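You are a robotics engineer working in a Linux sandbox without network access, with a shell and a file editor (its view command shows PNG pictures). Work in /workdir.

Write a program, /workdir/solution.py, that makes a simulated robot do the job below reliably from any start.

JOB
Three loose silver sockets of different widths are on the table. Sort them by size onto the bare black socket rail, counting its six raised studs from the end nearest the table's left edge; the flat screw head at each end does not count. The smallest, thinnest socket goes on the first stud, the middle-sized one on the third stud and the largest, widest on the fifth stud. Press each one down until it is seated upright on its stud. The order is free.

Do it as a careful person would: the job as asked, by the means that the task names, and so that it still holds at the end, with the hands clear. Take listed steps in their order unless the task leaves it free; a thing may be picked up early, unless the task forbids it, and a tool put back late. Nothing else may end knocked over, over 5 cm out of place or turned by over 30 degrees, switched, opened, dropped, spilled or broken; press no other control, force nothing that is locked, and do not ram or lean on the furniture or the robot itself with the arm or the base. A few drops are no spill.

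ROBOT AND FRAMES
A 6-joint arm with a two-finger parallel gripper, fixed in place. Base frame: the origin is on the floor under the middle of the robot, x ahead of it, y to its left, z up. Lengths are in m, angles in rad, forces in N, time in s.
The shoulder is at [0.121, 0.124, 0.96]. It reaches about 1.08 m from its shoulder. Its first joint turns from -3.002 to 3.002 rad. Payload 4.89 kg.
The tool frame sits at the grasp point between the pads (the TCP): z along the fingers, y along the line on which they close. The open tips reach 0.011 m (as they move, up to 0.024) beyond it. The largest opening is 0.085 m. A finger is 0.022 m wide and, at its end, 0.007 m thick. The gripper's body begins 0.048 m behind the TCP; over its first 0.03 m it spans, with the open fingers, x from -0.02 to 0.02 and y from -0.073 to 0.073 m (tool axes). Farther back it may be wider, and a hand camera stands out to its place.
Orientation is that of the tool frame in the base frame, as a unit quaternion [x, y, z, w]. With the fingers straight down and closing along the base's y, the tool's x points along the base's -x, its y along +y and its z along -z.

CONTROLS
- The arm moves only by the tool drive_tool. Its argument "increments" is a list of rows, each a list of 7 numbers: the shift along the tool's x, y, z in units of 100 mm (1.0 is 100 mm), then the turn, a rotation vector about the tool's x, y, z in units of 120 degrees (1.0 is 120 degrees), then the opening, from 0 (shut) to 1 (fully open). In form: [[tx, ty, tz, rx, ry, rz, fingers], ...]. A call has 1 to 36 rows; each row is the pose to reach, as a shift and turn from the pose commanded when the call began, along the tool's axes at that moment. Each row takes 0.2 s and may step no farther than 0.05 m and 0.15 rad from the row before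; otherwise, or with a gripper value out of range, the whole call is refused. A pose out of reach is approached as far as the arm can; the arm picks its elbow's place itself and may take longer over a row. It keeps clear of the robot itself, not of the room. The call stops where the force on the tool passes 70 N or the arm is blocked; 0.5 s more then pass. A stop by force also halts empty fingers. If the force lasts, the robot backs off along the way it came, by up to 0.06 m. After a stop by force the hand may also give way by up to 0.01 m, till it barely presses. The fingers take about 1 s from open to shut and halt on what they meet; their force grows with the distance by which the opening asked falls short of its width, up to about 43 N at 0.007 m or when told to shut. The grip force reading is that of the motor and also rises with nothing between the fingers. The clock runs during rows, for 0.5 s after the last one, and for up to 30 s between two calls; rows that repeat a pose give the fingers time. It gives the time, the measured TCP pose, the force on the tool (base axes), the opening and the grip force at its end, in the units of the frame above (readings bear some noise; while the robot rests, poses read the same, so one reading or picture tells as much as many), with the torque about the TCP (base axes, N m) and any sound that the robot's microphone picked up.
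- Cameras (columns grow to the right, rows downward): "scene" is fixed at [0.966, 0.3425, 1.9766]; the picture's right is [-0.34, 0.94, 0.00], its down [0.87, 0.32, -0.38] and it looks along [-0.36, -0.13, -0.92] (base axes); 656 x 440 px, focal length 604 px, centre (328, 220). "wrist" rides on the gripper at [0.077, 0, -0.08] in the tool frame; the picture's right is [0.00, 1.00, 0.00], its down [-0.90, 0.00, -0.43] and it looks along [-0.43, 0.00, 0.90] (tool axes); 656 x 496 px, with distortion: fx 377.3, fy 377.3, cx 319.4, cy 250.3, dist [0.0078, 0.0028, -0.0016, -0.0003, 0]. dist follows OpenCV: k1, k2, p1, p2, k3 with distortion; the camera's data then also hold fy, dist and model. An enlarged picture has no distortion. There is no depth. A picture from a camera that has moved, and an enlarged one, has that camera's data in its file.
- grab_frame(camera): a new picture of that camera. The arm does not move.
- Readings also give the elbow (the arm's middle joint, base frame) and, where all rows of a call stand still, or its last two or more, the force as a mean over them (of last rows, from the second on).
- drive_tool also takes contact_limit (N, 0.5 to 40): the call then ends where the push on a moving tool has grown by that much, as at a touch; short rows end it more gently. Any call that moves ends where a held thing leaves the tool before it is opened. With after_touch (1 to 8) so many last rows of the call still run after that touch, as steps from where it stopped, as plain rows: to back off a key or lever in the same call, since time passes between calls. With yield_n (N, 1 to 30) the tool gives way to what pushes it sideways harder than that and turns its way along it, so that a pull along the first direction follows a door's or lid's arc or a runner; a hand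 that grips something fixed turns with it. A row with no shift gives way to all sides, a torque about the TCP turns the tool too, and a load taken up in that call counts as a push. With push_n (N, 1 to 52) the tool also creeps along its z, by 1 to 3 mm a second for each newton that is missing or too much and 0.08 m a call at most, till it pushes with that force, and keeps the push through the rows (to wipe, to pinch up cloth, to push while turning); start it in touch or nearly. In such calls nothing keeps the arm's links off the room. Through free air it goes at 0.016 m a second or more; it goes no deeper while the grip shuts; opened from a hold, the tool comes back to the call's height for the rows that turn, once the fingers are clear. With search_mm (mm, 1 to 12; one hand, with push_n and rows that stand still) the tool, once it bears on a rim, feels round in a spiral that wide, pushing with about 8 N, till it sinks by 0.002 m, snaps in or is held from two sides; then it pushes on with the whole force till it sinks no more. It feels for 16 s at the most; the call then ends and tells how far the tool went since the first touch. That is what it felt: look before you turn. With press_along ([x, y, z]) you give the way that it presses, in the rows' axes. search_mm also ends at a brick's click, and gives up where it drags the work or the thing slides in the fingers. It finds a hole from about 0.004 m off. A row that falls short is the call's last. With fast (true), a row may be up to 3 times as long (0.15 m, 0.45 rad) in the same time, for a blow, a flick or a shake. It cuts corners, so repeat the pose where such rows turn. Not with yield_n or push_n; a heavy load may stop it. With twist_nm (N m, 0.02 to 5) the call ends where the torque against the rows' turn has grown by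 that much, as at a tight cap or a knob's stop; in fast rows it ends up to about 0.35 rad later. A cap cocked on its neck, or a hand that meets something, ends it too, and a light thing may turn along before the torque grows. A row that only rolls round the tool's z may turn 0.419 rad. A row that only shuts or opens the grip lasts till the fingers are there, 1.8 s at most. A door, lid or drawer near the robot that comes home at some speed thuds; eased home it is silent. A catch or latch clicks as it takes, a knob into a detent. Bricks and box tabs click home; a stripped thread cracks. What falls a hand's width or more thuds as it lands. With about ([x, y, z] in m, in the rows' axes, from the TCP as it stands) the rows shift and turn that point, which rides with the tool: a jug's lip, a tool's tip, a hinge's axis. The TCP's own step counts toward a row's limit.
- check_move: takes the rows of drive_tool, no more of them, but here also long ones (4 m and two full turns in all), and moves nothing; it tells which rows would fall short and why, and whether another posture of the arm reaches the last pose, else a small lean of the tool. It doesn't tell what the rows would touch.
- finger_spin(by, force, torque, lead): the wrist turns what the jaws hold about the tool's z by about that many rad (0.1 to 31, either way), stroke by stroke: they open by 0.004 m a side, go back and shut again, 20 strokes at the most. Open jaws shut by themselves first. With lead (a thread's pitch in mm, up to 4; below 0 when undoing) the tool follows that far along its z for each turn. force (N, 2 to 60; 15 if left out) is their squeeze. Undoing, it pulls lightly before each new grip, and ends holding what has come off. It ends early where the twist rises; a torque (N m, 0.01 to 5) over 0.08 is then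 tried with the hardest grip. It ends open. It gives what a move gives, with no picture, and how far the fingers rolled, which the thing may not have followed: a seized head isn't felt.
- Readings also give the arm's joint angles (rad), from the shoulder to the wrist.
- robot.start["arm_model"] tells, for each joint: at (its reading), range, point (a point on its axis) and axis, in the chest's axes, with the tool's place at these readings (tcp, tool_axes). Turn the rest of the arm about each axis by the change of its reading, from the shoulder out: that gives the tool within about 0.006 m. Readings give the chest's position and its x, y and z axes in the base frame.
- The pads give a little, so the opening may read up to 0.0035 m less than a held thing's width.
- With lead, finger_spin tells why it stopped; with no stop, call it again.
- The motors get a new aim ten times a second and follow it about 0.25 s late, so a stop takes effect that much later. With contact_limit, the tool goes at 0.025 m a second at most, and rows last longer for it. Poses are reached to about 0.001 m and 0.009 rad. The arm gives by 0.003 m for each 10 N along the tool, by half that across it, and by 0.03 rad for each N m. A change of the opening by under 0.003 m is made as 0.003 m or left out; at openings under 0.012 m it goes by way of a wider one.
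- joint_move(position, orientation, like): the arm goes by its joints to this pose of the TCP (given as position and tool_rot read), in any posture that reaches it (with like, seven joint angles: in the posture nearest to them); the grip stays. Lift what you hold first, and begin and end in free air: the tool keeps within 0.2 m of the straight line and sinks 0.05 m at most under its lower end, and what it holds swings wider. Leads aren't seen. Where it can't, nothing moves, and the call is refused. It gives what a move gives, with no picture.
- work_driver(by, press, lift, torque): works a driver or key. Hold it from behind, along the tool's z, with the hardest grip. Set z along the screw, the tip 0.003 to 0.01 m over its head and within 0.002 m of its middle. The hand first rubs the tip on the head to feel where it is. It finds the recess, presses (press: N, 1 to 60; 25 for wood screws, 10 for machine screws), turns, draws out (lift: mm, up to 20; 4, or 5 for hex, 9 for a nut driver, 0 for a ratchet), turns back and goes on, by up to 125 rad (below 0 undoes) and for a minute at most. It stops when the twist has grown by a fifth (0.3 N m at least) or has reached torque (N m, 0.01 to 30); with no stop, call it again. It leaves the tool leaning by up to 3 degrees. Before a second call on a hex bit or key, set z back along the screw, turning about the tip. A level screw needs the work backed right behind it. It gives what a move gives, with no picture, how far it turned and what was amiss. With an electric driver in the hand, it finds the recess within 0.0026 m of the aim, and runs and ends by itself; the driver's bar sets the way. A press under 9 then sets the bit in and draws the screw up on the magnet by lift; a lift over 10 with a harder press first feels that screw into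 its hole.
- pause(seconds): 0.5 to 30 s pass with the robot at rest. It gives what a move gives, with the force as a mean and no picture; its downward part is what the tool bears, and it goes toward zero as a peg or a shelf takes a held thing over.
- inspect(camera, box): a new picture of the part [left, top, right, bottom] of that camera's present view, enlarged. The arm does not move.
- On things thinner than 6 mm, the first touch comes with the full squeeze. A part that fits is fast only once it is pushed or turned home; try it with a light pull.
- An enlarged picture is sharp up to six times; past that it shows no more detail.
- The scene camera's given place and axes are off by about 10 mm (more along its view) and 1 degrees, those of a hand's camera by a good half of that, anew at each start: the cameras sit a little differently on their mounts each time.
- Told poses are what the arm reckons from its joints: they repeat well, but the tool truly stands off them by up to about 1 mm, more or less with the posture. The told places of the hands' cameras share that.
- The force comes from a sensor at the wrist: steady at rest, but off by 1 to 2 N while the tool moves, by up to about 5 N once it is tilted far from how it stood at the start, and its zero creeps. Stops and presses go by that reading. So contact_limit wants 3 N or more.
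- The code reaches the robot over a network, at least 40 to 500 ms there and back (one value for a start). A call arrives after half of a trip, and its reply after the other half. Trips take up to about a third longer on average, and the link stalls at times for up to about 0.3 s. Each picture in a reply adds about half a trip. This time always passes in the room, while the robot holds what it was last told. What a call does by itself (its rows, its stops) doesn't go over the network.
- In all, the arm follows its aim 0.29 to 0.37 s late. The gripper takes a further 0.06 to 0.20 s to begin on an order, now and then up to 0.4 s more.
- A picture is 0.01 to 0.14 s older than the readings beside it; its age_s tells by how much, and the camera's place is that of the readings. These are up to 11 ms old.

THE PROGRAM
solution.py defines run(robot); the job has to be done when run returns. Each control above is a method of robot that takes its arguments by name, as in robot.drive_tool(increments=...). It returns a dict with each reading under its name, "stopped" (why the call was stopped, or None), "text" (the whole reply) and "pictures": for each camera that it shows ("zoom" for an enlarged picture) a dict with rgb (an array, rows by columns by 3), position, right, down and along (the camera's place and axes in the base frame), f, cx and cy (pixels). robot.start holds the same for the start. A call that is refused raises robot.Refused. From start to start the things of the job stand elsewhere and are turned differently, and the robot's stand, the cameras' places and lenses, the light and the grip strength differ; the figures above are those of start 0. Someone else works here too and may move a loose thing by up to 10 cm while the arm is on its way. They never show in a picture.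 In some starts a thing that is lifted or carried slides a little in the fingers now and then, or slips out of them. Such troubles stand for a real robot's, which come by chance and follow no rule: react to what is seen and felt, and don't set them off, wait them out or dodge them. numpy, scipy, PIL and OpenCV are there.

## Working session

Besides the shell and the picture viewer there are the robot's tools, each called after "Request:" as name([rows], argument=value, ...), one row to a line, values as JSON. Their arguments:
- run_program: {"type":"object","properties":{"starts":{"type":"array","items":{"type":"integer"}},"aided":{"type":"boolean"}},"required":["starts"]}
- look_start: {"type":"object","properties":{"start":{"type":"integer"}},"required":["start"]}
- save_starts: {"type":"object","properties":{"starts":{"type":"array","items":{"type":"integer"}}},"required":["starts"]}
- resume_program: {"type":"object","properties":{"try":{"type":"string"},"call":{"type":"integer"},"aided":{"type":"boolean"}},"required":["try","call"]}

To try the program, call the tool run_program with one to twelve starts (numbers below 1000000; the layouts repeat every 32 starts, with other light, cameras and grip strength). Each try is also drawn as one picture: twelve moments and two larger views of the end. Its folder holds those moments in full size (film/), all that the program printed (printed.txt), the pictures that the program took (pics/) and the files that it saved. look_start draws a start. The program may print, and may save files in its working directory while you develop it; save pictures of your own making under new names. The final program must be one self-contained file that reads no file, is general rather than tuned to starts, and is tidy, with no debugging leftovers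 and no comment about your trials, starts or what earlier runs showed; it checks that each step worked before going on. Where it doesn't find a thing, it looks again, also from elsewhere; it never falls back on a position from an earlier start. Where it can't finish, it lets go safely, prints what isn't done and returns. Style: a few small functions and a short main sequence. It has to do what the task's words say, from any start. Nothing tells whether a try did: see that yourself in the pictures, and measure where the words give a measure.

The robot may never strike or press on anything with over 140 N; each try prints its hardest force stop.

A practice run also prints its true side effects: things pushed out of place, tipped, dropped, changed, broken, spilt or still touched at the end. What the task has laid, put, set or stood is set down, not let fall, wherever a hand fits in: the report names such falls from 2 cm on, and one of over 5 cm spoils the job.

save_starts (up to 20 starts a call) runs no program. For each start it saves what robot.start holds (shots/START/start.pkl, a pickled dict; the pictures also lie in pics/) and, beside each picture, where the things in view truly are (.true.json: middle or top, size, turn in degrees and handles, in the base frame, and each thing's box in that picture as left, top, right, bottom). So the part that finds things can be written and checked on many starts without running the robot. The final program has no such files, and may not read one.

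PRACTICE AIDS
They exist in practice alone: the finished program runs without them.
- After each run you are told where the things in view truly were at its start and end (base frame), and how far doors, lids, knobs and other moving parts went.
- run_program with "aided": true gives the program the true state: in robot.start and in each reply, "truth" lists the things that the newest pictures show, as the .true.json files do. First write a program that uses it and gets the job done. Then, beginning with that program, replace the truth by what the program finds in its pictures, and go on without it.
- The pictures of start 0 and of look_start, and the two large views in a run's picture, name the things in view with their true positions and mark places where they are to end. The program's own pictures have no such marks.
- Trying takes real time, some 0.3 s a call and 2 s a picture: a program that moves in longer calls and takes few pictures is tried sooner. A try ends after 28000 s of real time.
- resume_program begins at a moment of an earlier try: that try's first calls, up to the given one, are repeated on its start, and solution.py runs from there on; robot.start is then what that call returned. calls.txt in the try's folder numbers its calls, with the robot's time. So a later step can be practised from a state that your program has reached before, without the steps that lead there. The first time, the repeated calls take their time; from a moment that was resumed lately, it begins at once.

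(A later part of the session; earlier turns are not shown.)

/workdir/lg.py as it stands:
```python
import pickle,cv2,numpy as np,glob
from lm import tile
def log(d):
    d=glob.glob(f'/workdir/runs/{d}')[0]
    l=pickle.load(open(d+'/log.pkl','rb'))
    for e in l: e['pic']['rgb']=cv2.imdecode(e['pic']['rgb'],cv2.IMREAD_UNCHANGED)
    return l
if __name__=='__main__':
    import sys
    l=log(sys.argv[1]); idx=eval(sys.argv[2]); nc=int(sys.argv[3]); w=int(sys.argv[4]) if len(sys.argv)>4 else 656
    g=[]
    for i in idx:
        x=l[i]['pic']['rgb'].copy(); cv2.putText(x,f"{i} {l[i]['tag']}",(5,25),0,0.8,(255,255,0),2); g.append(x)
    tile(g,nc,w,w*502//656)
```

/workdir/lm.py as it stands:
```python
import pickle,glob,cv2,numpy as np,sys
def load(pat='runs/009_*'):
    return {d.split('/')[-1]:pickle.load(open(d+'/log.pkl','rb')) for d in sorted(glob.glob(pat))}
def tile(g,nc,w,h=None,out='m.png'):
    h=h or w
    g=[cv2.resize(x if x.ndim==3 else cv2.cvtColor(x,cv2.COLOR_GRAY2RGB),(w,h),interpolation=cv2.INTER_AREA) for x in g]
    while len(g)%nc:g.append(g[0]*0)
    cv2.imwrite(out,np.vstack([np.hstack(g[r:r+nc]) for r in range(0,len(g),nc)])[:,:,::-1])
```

Request:
run_program(starts=[20,21,4,7,26,18], aided=true)

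```text
start 20: the program ran to its end; ended at 1016 s after 387 calls; force stops 0; side effects: none; picture: runs/023_start20/film.png
truly, at the start (base frame, m): socket middle [0.278, 0.642, 0.732], turned 149.0 degrees; socket stud middle [0.282, 0.862, 0.728], turned 0.0 degrees; socket middle [0.14, 0.719, 0.732], turned 164.0 degrees; socket stud middle [0.348, 0.862, 0.728], turned 0.0 degrees; socket middle [0.344, 0.696, 0.732], turned 146.0 degrees; socket stud middle [0.414, 0.862, 0.728], turned 0.0 degrees
truly, at the end (base frame, m): socket middle [0.282, 0.862, 0.742], turned -179.0 degrees; socket stud middle [0.282, 0.862, 0.728], turned 0.0 degrees; socket middle [0.348, 0.862, 0.742], turned -179.0 degrees; socket stud middle [0.348, 0.862, 0.728], turned 0.0 degrees; socket middle [0.411, 0.761, 0.732], turned 100.0 degrees; socket stud middle [0.414, 0.862, 0.728], turned 0.0 degrees; bolt middle [0.351, 0.915, 0.729], turned 10.0 degrees; bolt middle [0.426, 0.915, 0.729], turned 35.0 degrees; nut middle [0.511, 0.845, 0.724], turned 0.0 degrees; nut middle [0.539, 0.851, 0.724], turned 25.0 degrees; air line plug middle [0.505, 0.966, 0.726], turned 0.0 degrees; nut middle [0.567, 0.857, 0.724], turned 50.0 degrees; spanner middle [0.13, 0.88, 0.724], turned 8.0 degrees; hex key middle [0.57, 0.98, 0.722], turned -50.0 degrees; spanner middle [0.12, 0.825, 0.723], turned 3.0 degrees; drain cock middle [0.12, 0.981, 0.741], turned to 0.0 degrees (shut 0.0, open 90.0)
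truly, parts that move: drain cock turns from 0 (shut) to 90 (open) degrees: 0 at the start, 0 to 0 on the way, 0 at the end
Stud 1: the socket did not snap home.
Stud 5: emulated slip.
Stud 5: the socket was not found again.
Stud 5: the socket was not found again.
Not done: the sockets for studs [5]

start 21: the program ran to its end; ended at 3034 s after 1059 calls; force stops 0; side effects: none; picture: runs/023_start21/film.png
truly, at the start (base frame, m): socket middle [0.474, 0.419, 0.732], turned -161.0 degrees; socket stud middle [0.738, 0.41, 0.728], turned -45.0 degrees; socket middle [0.465, 0.525, 0.732], turned -101.0 degrees; socket stud middle [0.785, 0.364, 0.728], turned -45.0 degrees; socket middle [0.684, 0.391, 0.732], turned 84.0 degrees; socket stud middle [0.831, 0.317, 0.728], turned -45.0 degrees; spanner middle [0.597, 0.499, 0.723], turned -42.0 degrees; nut middle [0.88, 0.258, 0.724], turned -45.0 degrees; air valve lever middle [0.836, 0.479, 0.927], turned to 0.0 degrees (shut 0.0, open 90.0); nut middle [0.904, 0.243, 0.724], turned -20.0 degrees
truly, at the end (base frame, m): socket middle [0.738, 0.41, 0.742], turned -134.0 degrees; socket stud middle [0.738, 0.41, 0.728], turned -45.0 degrees; socket middle [0.785, 0.364, 0.742], turned -135.0 degrees; socket stud middle [0.785, 0.364, 0.728], turned -45.0 degrees; socket middle [0.667, 0.226, 0.73], turned 38.0 degrees; socket stud middle [0.831, 0.317, 0.728], turned -45.0 degrees; bolt middle [0.87, 0.368, 0.729], turned -10.0 degrees; bolt middle [0.817, 0.421, 0.729], turned -35.0 degrees; air valve lever middle [0.836, 0.479, 0.927], turned to 0.0 degrees (shut 0.0, open 90.0); nut middle [0.88, 0.258, 0.724], turned -45.0 degrees; nut middle [0.904, 0.243, 0.724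], turned -20.0 degrees; nut middle [0.928, 0.227, 0.724], turned 5.0 degrees; air line plug middle [0.969, 0.326, 0.726], turned -45.0 degrees; pressure knob middle [0.811, 0.571, 0.962], turned to 135.0 degrees (shut 0.0, open 270.0); spanner middle [0.643, 0.531, 0.724], turned -37.0 degrees; hex key middle [1.025, 0.29, 0.722], turned -95.0 degrees
truly, parts that move: air valve lever turns from 0 (shut) to 90 (open) degrees: 0 at the start, 0 to 0 on the way, 0 at the end; pressure knob turns from 0 (shut) to 270 (open) degrees: 135 at the start, 135 to 135 on the way, 135 at the end; compressor switch turns from 0 (shut) to 90 (open) degrees: 0 at the start, 0 to 0 on the way, 0 at the end; safety valve ring slides from 0 (shut) to 8 (open) mm: -0 at the start, -0 to -0 on the way, -0 at the end; drain cock turns from 0 (shut) to 90 (open) degrees: 0 at the start, 0 to 0 on the way, 0 at the end
Stud 5: emulated slip.
Stud 5: the socket was not found again.
Stud 5: a pose is out of reach.
Not done: the sockets for studs [5]

start 4: the program ran to its end; ended at 353 s after 189 calls; force stops 0; side effects: none; picture: runs/023_start4/film.png
truly, at the start (base frame, m): socket middle [0.159, 0.482, 0.732], turned 113.0 degrees; socket stud middle [0.182, 0.762, 0.728], turned 0.0 degrees; socket middle [0.055, 0.623, 0.732], turned 106.0 degrees; socket stud middle [0.248, 0.762, 0.728], turned 0.0 degrees; socket middle [0.245, 0.532, 0.732], turned -49.0 degrees; socket stud middle [0.314, 0.762, 0.728], turned 0.0 degrees; spanner middle [0.02, 0.725, 0.723], turned 3.0 degrees; air valve lever middle [0.203, 0.88, 0.927], turned to 0.0 degrees (shut 0.0, open 90.0); spanner middle [0.03, 0.78, 0.724], turned 8.0 degrees; bolt middle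 [0.278, 0.815, 0.729], turned 10.0 degrees; bolt middle [0.353, 0.815, 0.729], turned 35.0 degrees; nut middle [0.438, 0.745, 0.724], turned 0.0 degrees; nut middle [0.466, 0.751, 0.724], turned 25.0 degrees; nut middle [0.494, 0.757, 0.724], turned 50.0 degrees
truly, at the end (base frame, m): socket middle [0.182, 0.762, 0.742], turned 90.0 degrees; socket stud middle [0.182, 0.762, 0.728], turned 0.0 degrees; socket middle [0.248, 0.762, 0.742], turned 85.0 degrees; socket stud middle [0.248, 0.762, 0.728], turned 0.0 degrees; socket middle [0.314, 0.762, 0.742], turned -180.0 degrees; socket stud middle [0.314, 0.762, 0.728], turned 0.0 degrees; bolt middle [0.278, 0.815, 0.729], turned 10.0 degrees; air valve lever middle [0.203, 0.88, 0.927], turned to 0.0 degrees (shut 0.0, open 90.0); bolt middle [0.353, 0.815, 0.729], turned 35.0 degrees; nut middle [0.438, 0.745, 0.724], turned 0.0 degrees; air line plug middle [0.405, 0.866, 0.726], turned 0.0 degrees; nut middle [0.466, 0.751, 0.724], turned 25.0 degrees; spanner middle [0.03, 0.78, 0.724], turned 8.0 degrees; nut middle [0.494, 0.757, 0.724], turned 50.0 degrees; spanner middle [0.02, 0.725, 0.723], turned 3.0 degrees; hex key middle [0.47, 0.88, 0.722], turned -50.0 degrees
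truly, parts that move: air valve lever turns from 0 (shut) to 90 (open) degrees: 0 at the start, 0 to 0 on the way, 0 at the end
Stud 5: emulated slip.
All three sockets are seated.

start 7: the program ran to its end; ended at 659 s after 271 calls; force stops 0; side effects: none; picture: runs/023_start7/film.png
truly, at the start (base frame, m): socket middle [0.189, 0.608, 0.732], turned 125.0 degrees; socket stud middle [0.232, 0.812, 0.728], turned 0.0 degrees; socket middle [0.088, 0.713, 0.732], turned 82.0 degrees; socket stud middle [0.298, 0.812, 0.728], turned 0.0 degrees; socket middle [0.228, 0.63, 0.732], turned -76.0 degrees; socket stud middle [0.364, 0.812, 0.728], turned 0.0 degrees
truly, at the end (base frame, m): socket middle [0.232, 0.812, 0.742], turned 91.0 degrees; socket stud middle [0.232, 0.812, 0.728], turned 0.0 degrees; socket middle [0.298, 0.812, 0.742], turned 90.0 degrees; socket stud middle [0.298, 0.812, 0.728], turned 0.0 degrees; socket middle [0.294, 0.72, 0.732], turned 52.0 degrees; socket stud middle [0.364, 0.812, 0.728], turned 0.0 degrees; bolt middle [0.331, 0.865, 0.729], turned 10.0 degrees; bolt middle [0.406, 0.865, 0.729], turned 35.0 degrees; air valve lever middle [0.253, 0.93, 0.927], turned to 0.0 degrees (shut 0.0, open 90.0); nut middle [0.491, 0.795, 0.724], turned 0.0 degrees; air line plug middle [0.455, 0.916, 0.726], turned 0.0 degrees; nut middle [0.519, 0.801, 0.724], turned 25.0 degrees; pressure knob middle [0.17, 0.977, 0.962], turned to 135.0 degrees (shut 0.0, open 270.0); hex key middle [0.52, 0.93, 0.722], turned -50.0 degrees; spanner middle [0.08, 0.83, 0.724], turned 8.0 degrees; spanner middle [0.07, 0.775, 0.723], turned 3.0 degrees
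truly, parts that move: air valve lever turns from 0 (shut) to 90 (open) degrees: 0 at the start, 0 to 0 on the way, 0 at the end; pressure knob turns from 0 (shut) to 270 (open) degrees: 135 at the start, 135 to 135 on the way, 135 at the end; compressor switch turns from 0 (shut) to 90 (open) degrees: 0 at the start, 0 to 0 on the way, 0 at the end; safety valve ring slides from 0 (shut) to 8 (open) mm: -0 at the start, -0 to -0 on the way, -0 at the end; drain cock turns from 0 (shut) to 90 (open) degrees: 0 at the start, 0 to 0 on the way, 0 at the end
Stud 5: emulated slip.
Stud 5: the grip missed.
Stud 5: a pose is out of reach.
Not done: the sockets for studs [5]

start 26: the program ran to its end; ended at 739 s after 288 calls; force stops 0; side effects: none; picture: runs/023_start26/film.png
truly, at the start (base frame, m): socket middle [0.245, 0.595, 0.732], turned 151.0 degrees; socket stud middle [0.282, 0.812, 0.728], turned 0.0 degrees; socket middle [0.192, 0.691, 0.732], turned -99.0 degrees; socket stud middle [0.348, 0.812, 0.728], turned 0.0 degrees; socket middle [0.368, 0.659, 0.732], turned 24.0 degrees; socket stud middle [0.414, 0.812, 0.728], turned 0.0 degrees
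truly, at the end (base frame, m): 
truly, parts that move: drain cock turns from 0 (shut) to 90 (open) degrees: 0 at the start, 0 to 0 on the way, 0 at the end
Stud 5: emulated slip.
Stud 5: the socket was not found again.
Stud 5: a pose is out of reach.
Not done: the sockets for studs [5]

start 18: the program ran to its end; ended at 803 s after 308 calls; force stops 0; side effects: none; picture: runs/023_start18/film.png
truly, at the start (base frame, m): socket middle [0.316, 0.543, 0.732], turned 118.0 degrees; socket stud middle [0.282, 0.812, 0.728], turned 0.0 degrees; socket middle [0.165, 0.673, 0.732], turned 154.0 degrees; socket stud middle [0.348, 0.812, 0.728], turned 0.0 degrees; socket middle [0.346, 0.616, 0.732], turned 48.0 degrees; socket stud middle [0.414, 0.812, 0.728], turned 0.0 degrees; spanner middle [0.12, 0.775, 0.723], turned 3.0 degrees; compressor switch middle [0.062, 0.933, 0.908], turned to 0.0 degrees (shut 0.0, open 90.0); spanner middle [0.13, 0.83, 0.724], turned 8.0 degrees
truly, at the end (base frame, m): socket middle [0.282, 0.812, 0.742], turned 90.0 degrees; socket stud middle [0.282, 0.812, 0.728], turned 0.0 degrees; socket middle [0.348, 0.812, 0.742], turned -180.0 degrees; socket stud middle [0.348, 0.812, 0.728], turned 0.0 degrees; socket middle [0.378, 0.717, 0.732], turned -90.0 degrees; socket stud middle [0.414, 0.812, 0.728], turned 0.0 degrees; bolt middle [0.373, 0.865, 0.729], turned 10.0 degrees; bolt middle [0.448, 0.865, 0.729], turned 35.0 degrees; air valve lever middle [0.303, 0.93, 0.927], turned to 0.0 degrees (shut 0.0, open 90.0); nut middle [0.533, 0.795, 0.724], turned 0.0 degrees; nut middle [0.561, 0.801, 0.724], turned 25.0 degrees; pressure knob middle [0.22, 0.977, 0.962], turned to 135.0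 degrees (shut 0.0, open 270.0); spanner middle [0.13, 0.83, 0.724], turned 8.0 degrees; hex key middle [0.57, 0.93, 0.722], turned -50.0 degrees; spanner middle [0.12, 0.775, 0.723], turned 3.0 degrees; drain cock middle [0.12, 0.931, 0.741], turned to 0.0 degrees (shut 0.0, open 90.0)
truly, parts that move: compressor switch turns from 0 (shut) to 90 (open) degrees: 0 at the start, 0 to 0 on the way, 0 at the end; air valve lever turns from 0 (shut) to 90 (open) degrees: 0 at the start, 0 to 0 on the way, 0 at the end; pressure knob turns from 0 (shut) to 270 (open) degrees: 135 at the start, 135 to 135 on the way, 135 at the end; drain cock turns from 0 (shut) to 90 (open) degrees: 0 at the start, 0 to 0 on the way, 0 at the end; safety valve ring slides from 0 (shut) to 8 (open) mm: -0 at the start, -0 to -0 on the way, -0 at the end
Stud 5: emulated slip.
Stud 5: the socket was not found again.
Stud 5: the grip missed.
Not done: the sockets for studs [5]
```

```bash
cd /workdir; ls runs | tail -7; python3 - <<'EOF'
from lg import *
import glob
g=[]
for d in sorted(glob.glob('runs/023_*')):
    L=log(d[5:]); last=None; print(d,len(L))
    for i,e in enumerate(L):
        t=[t for t in (e['truth'] or []) if t['name']=='socket' and t['size'][0]==0.019]
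        if t and (last is None or np.linalg.norm(np.array(t[0]['centre'])-last['centre'])>0.004 or abs(t[0]['tilt']-last['tilt'])>5):
            last=t[0]; print('  ',i,e['tag'],last['centre'],last['yaw'],last['tilt'])
EOF
grep -B12 "did not snap" runs/023_start20/trace.txt | cut -c1-200
```

```text
022_start20
023_start18
023_start20
023_start21
023_start26
023_start4
023_start7
runs/023_start18 166
   0 measure_rail [0.346, 0.616, 0.732] 48.0 0
   32 check [0.378, 0.717, 0.732] -90.0 180
runs/023_start20 204
   0 measure_rail [0.344, 0.696, 0.732] 146.0 0
   32 check [0.411, 0.761, 0.732] 100.0 180
runs/023_start21 273
   0 measure_rail [0.684, 0.391, 0.732] 84.0 0
   32 check [0.774, 0.333, 0.73] -47.0 76
   49 let_go [0.666, 0.222, 0.73] 40.0 76
   154 let_go [0.671, 0.226, 0.73] -149.0 76
   156 let_go [0.667, 0.226, 0.73] 30.0 77
   247 let_go [0.667, 0.221, 0.73] -150.0 76
   262 let_go [0.669, 0.225, 0.73] 36.0 76
runs/023_start26 160
   0 measure_rail [0.368, 0.659, 0.732] 24.0 0
runs/023_start4 59
   0 measure_rail [0.245, 0.532, 0.732] -49.0 0
   32 check [0.299, 0.633, 0.73] -33.0 90
   48 let_go [0.264, 0.585, 0.73] -90.0 90
   50 pick [0.246, 0.585, 0.732] -139.0 0
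   52 line_up [0.314, 0.77, 0.769] -179.0 0
   54 line_up [0.314, 0.762, 0.743] -180.0 0
runs/023_start7 143
   0 measure_rail [0.228, 0.63, 0.732] -76.0 0
   33 check [0.294, 0.72, 0.732] 52.0 180
     #48 85.6 [0.2843, 0.862, 0.7915] [0.3, 0.4, -1.1] 0.0273   
     #49 look 23 [(0.014, [0.282, 0.862, 0.743], -179.0, 0), (0.017, [0.14, 0.719, 0.732], 164.0, 0), (0.019, [0.344, 0.696, 0.732], 146.0, 0)]
   find_mouth 0.76 [0.2844, 0.8635, 0.755] 8.3 turn 0 off [-0.2, 1.2]
     #50 88.2 [0.2843, 0.8621, 0.7916] [0.1, 0.8, -1.3] 0.0   
     #51 89.6 [0.2849, 0.8635, 0.7837] [0.0, 0.1, -0.6] 0.0   
     #52 91.8 [0.2849, 0.8636, 0.7782] [-0.3, 0.3, 0.6] 0.0 {'contact_limit': 5}  stopped in row 5: the force on the tool changed by as much as was asked; the commanded pose now lies on the ro
     #53 94.2 [0.2854, 0.864, 0.7779] [-1.3, -2.8, 15.3] 0.0 {'push_n': 15}  
     #54 96.6 [0.2857, 0.8641, 0.7776] [-0.1, -3.5, 24.8] 0.0 {'push_n': 25}  
     #55 99.0 [0.2865, 0.8643, 0.7769] [0.3, -5.5, 34.6] 0.0 {'push_n': 35}  
     #56 101.4 [0.2865, 0.8643, 0.7768] [-0.8, -6.7, 43.0] 0.0 {'push_n': 43}  
     #57 103.7 [0.2865, 0.8644, 0.7768] [-1.1, -8.0, 48.4] 0.0 {'push_n': 48}  
     #58 105.9 [0.2851, 0.8639, 0.7933] [0.4, 0.4, -0.3] 0.0   
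PRINT Stud 1: the socket did not snap home.
```

```bash
cd /workdir && grep -A14 "did not snap" runs/023_start20/trace.txt | grep -E "look|PRINT" | cut -c1-200 | head -3; grep -n "snap" runs/023_start20/trace.txt | cut -c1-150; echo; grep -A8 "emulated drop" runs/023_start26/trace.txt | cut -c1-200; tail -22 runs/023_start26/trace.txt | cut -c1-170; echo; grep -A22 -m1 "^tip_up" runs/023_start21/trace.txt | cut -c1-130;  grep -B7 "out of reach" runs/023_start21/trace.txt runs/023_start7/trace.txt -h| cut -c1-150
```

```text
PRINT Stud 1: the socket did not snap home.
     #64 look 24 [(0.014, [0.282, 0.862, 0.743], -179.0, 0), (0.017, [0.14, 0.719, 0.732], 164.0, 0), (0.019, [0.344, 0.696, 0.732], 146.0, 0)]
     #66 look 25 [(0.014, [0.282, 0.862, 0.743], -179.0, 0), (0.017, [0.14, 0.719, 0.732], 164.0, 0), (0.019, [0.344, 0.696, 0.732], 146.0, 0)]
91:PRINT Stud 1: the socket did not snap home.
133:     #89 154.0 [0.3511, 0.8628, 0.7769] [-0.7, -2.5, 15.0] 0.0 {'push_n': 15} snap 
204:     #143 235.4 [0.2853, 0.8627, 0.7768] [-0.7, -7.7, 34.9] 0.0 {'push_n': 35} snap 

PRINT emulated drop 4 0.21582937101109625
PRINT Stud 5: emulated slip.
let_go [4]
     #98 150.3 [0.3783, 0.7033, 0.791] [0.5, 0.0, 0.1] 0.04   
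     #99 151.8 [0.3783, 0.7032, 0.8108] [0.2, 0.2, -0.2] 0.04   
     #100 153.0 [0.3777, 0.7036, 0.8111] [-0.1, 0.2, 0.0] 0.04   
check []
     #101 155.1 [0.378, 0.7036, 0.8109] [0.1, 0.3, 0.1] 0.0851   
     #102 157.0 [0.36, 0.7868, 0.8593] [-0.1, 0.1, 0.0] 0.0851   
   find_lying 0.16 [0.2545, 0.4973, 0.7297] turn 168
   find_lying 0.30 [0.1834, 0.7692, 0.7297] turn 48
   find_lying 0.16 [0.7063, 0.8017, 0.7297] turn 228
   find_lying 0.42 [0.6241, 0.7873, 0.7297] turn 228
stand_up [4]
     #279 727.6 [0.5897, 0.7539, 0.8135] [-0.6, 0.1, 0.1] 0.0397   
     #280 728.7 [0.5908, 0.7546, 0.8124] [-0.6, 0.0, 0.0] 0.0397   
     #281 729.7 [0.5913, 0.7549, 0.8125] [-0.7, 0.1, 0.0] 0.0397   
PRINT Stud 5: a pose is out of reach.
let_go [4]
     #282 731.2 [0.5912, 0.7549, 0.8113] [-0.9, 0.1, 0.4] 0.0397   
     #283 732.7 [0.5907, 0.7547, 0.8117] [-1.0, 0.1, 0.4] 0.0397   
check []
     #284 735.1 [0.5907, 0.7547, 0.8118] [-1.1, 0.2, 0.5] 0.0848   
     #285 737.5 [0.3616, 0.7883, 0.8594] [-0.5, 0.1, 0.5] 0.0848   
     #286 look 157 []
   find_mouth 0.76 [0.2818, 0.8116, 0.754] 8.3 turn 55 off [-0.4, 0.4]
     #287 look 158 []
   find_mouth 0.84 [0.348, 0.8118, 0.754] 12.3 turn 30 off [-0.2, 0.2]
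     #288 look 159 []
   find_mouth 0.11 [0.4126, 0.8157, 0.754] 14.3 turn 0 off [-1.6, 3.6]
PRINT Not done: the sockets for studs [5]

tip_up [4]
     #140 299.6 [0.6568, 0.2294, 0.78] [1.0, 1.4, -0.9] 0.0395   
     #141 look 50 [(0.014, [0.738, 0.41, 0.742], -134.0, 0), (0.017, [0.785, 0.364, 0.742], -135.0, 0), (0.019, [0.666, 0.222, 0.7
   find_mouth 0.30 [0.6564, 0.2296, 0.7317] 14.3 turn 35 off [-0.4, -0.4]
lay_aside [4]
     #142 303.9 [0.6572, 0.2297, 0.78] [0.4, -0.3, 0.3] 0.0395   
     #143 307.3 [0.6663, 0.2212, 0.7659] [0.3, 0.1, 0.0] 0.0395   
     #144 309.4 [0.6665, 0.2212, 0.7468] [0.2, -0.4, 0.2] 0.0395 {'contact_limit': 5}  
     #145 311.6 [0.6665, 0.2213, 0.7459] [0.4, -0.7, 0.4] 0.0194   
     #146 313.6 [0.6657, 0.2213, 0.7911] [-0.1, -0.3, -0.6] 0.0194   
     #147 317.0 [0.6694, 0.2241, 0.791] [0.5, -0.3, 0.2] 0.0194   
     #148 320.6 [0.6692, 0.2241, 0.7915] [0.1, -0.7, -0.2] 0.0194   
let_go [4]
     #149 322.1 [0.6684, 0.2244, 0.7903] [0.2, -0.2, 0.0] 0.0194   
     #150 328.0 [0.6685, 0.2241, 0.7458] [0.4, -0.4, 0.3] 0.0194 {'contact_limit': 5}  stopped in row 25: the force on the tool ch
     #151 330.4 [0.6686, 0.2241, 0.7458] [0.5, -0.6, 0.3] 0.0399   
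     #152 332.6 [0.6683, 0.2239, 0.8107] [0.2, -0.3, 0.0] 0.0399   
     #153 334.0 [0.6684, 0.2239, 0.8106] [0.1, -0.4, -0.2] 0.0399   
     #154 336.8 [0.6685, 0.224, 0.7916] [0.2, -0.3, 0.6] 0.0399   
     #155 look 51 [(0.014, [0.738, 0.41, 0.742], -134.0, 0), (0.017, [0.785, 0.364, 0.742], -135.0, 0), (0.019, [0.669, 0.224, 0.7
   find_lying 0.48 [0.6669, 0.2245, 0.7297] turn 138
tip_up [4]
     #156 345.5 [0.658, 0.233, 0.7798] [1.0, 1.0, -0.9] 0.0399   
     #1046 3013.1 [0.6686, 0.2244, 0.7459] [0.6, 0.8, 0.2] 0.0399   
     #1047 3015.3 [0.6683, 0.2244, 0.8104] [0.7, 0.8, -0.3] 0.0399   
     #1048 3016.8 [0.6684, 0.2244, 0.8104] [0.4, 0.7, -0.4] 0.0399   
stand_up [4]
     #1049 3020.4 [0.9715, 0.1594, 0.7921] [0.7, 1.2, -0.5] 0.0399   
     #1050 3021.6 [0.9716, 0.1583, 0.7922] [0.9, 1.0, 0.2] 0.0399   
     #1051 3022.8 [0.9716, 0.1573, 0.7923] [0.6, 0.7, 0.3] 0.0399   
PRINT Stud 5: a pose is out of reach.
--
   find_lying 0.23 [0.611, 0.7966, 0.7297] turn 12
   find_lying 0.38 [0.5634, 0.8045, 0.7297] turn 48
   find_lying 0.21 [0.1207, 0.7972, 0.7297] turn 108
stand_up [4]
     #261 646.5 [0.5236, 0.8009, 0.7925] [-0.7, 0.5, 0.8] 0.0392   
     #262 647.6 [0.5257, 0.8006, 0.7928] [-0.3, 0.3, 0.3] 0.0392   
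     #263 649.5 [0.5283, 0.7997, 0.7925] [-1.0, 0.4, 0.5] 0.0392   
PRINT Stud 5: a pose is out of reach.
```

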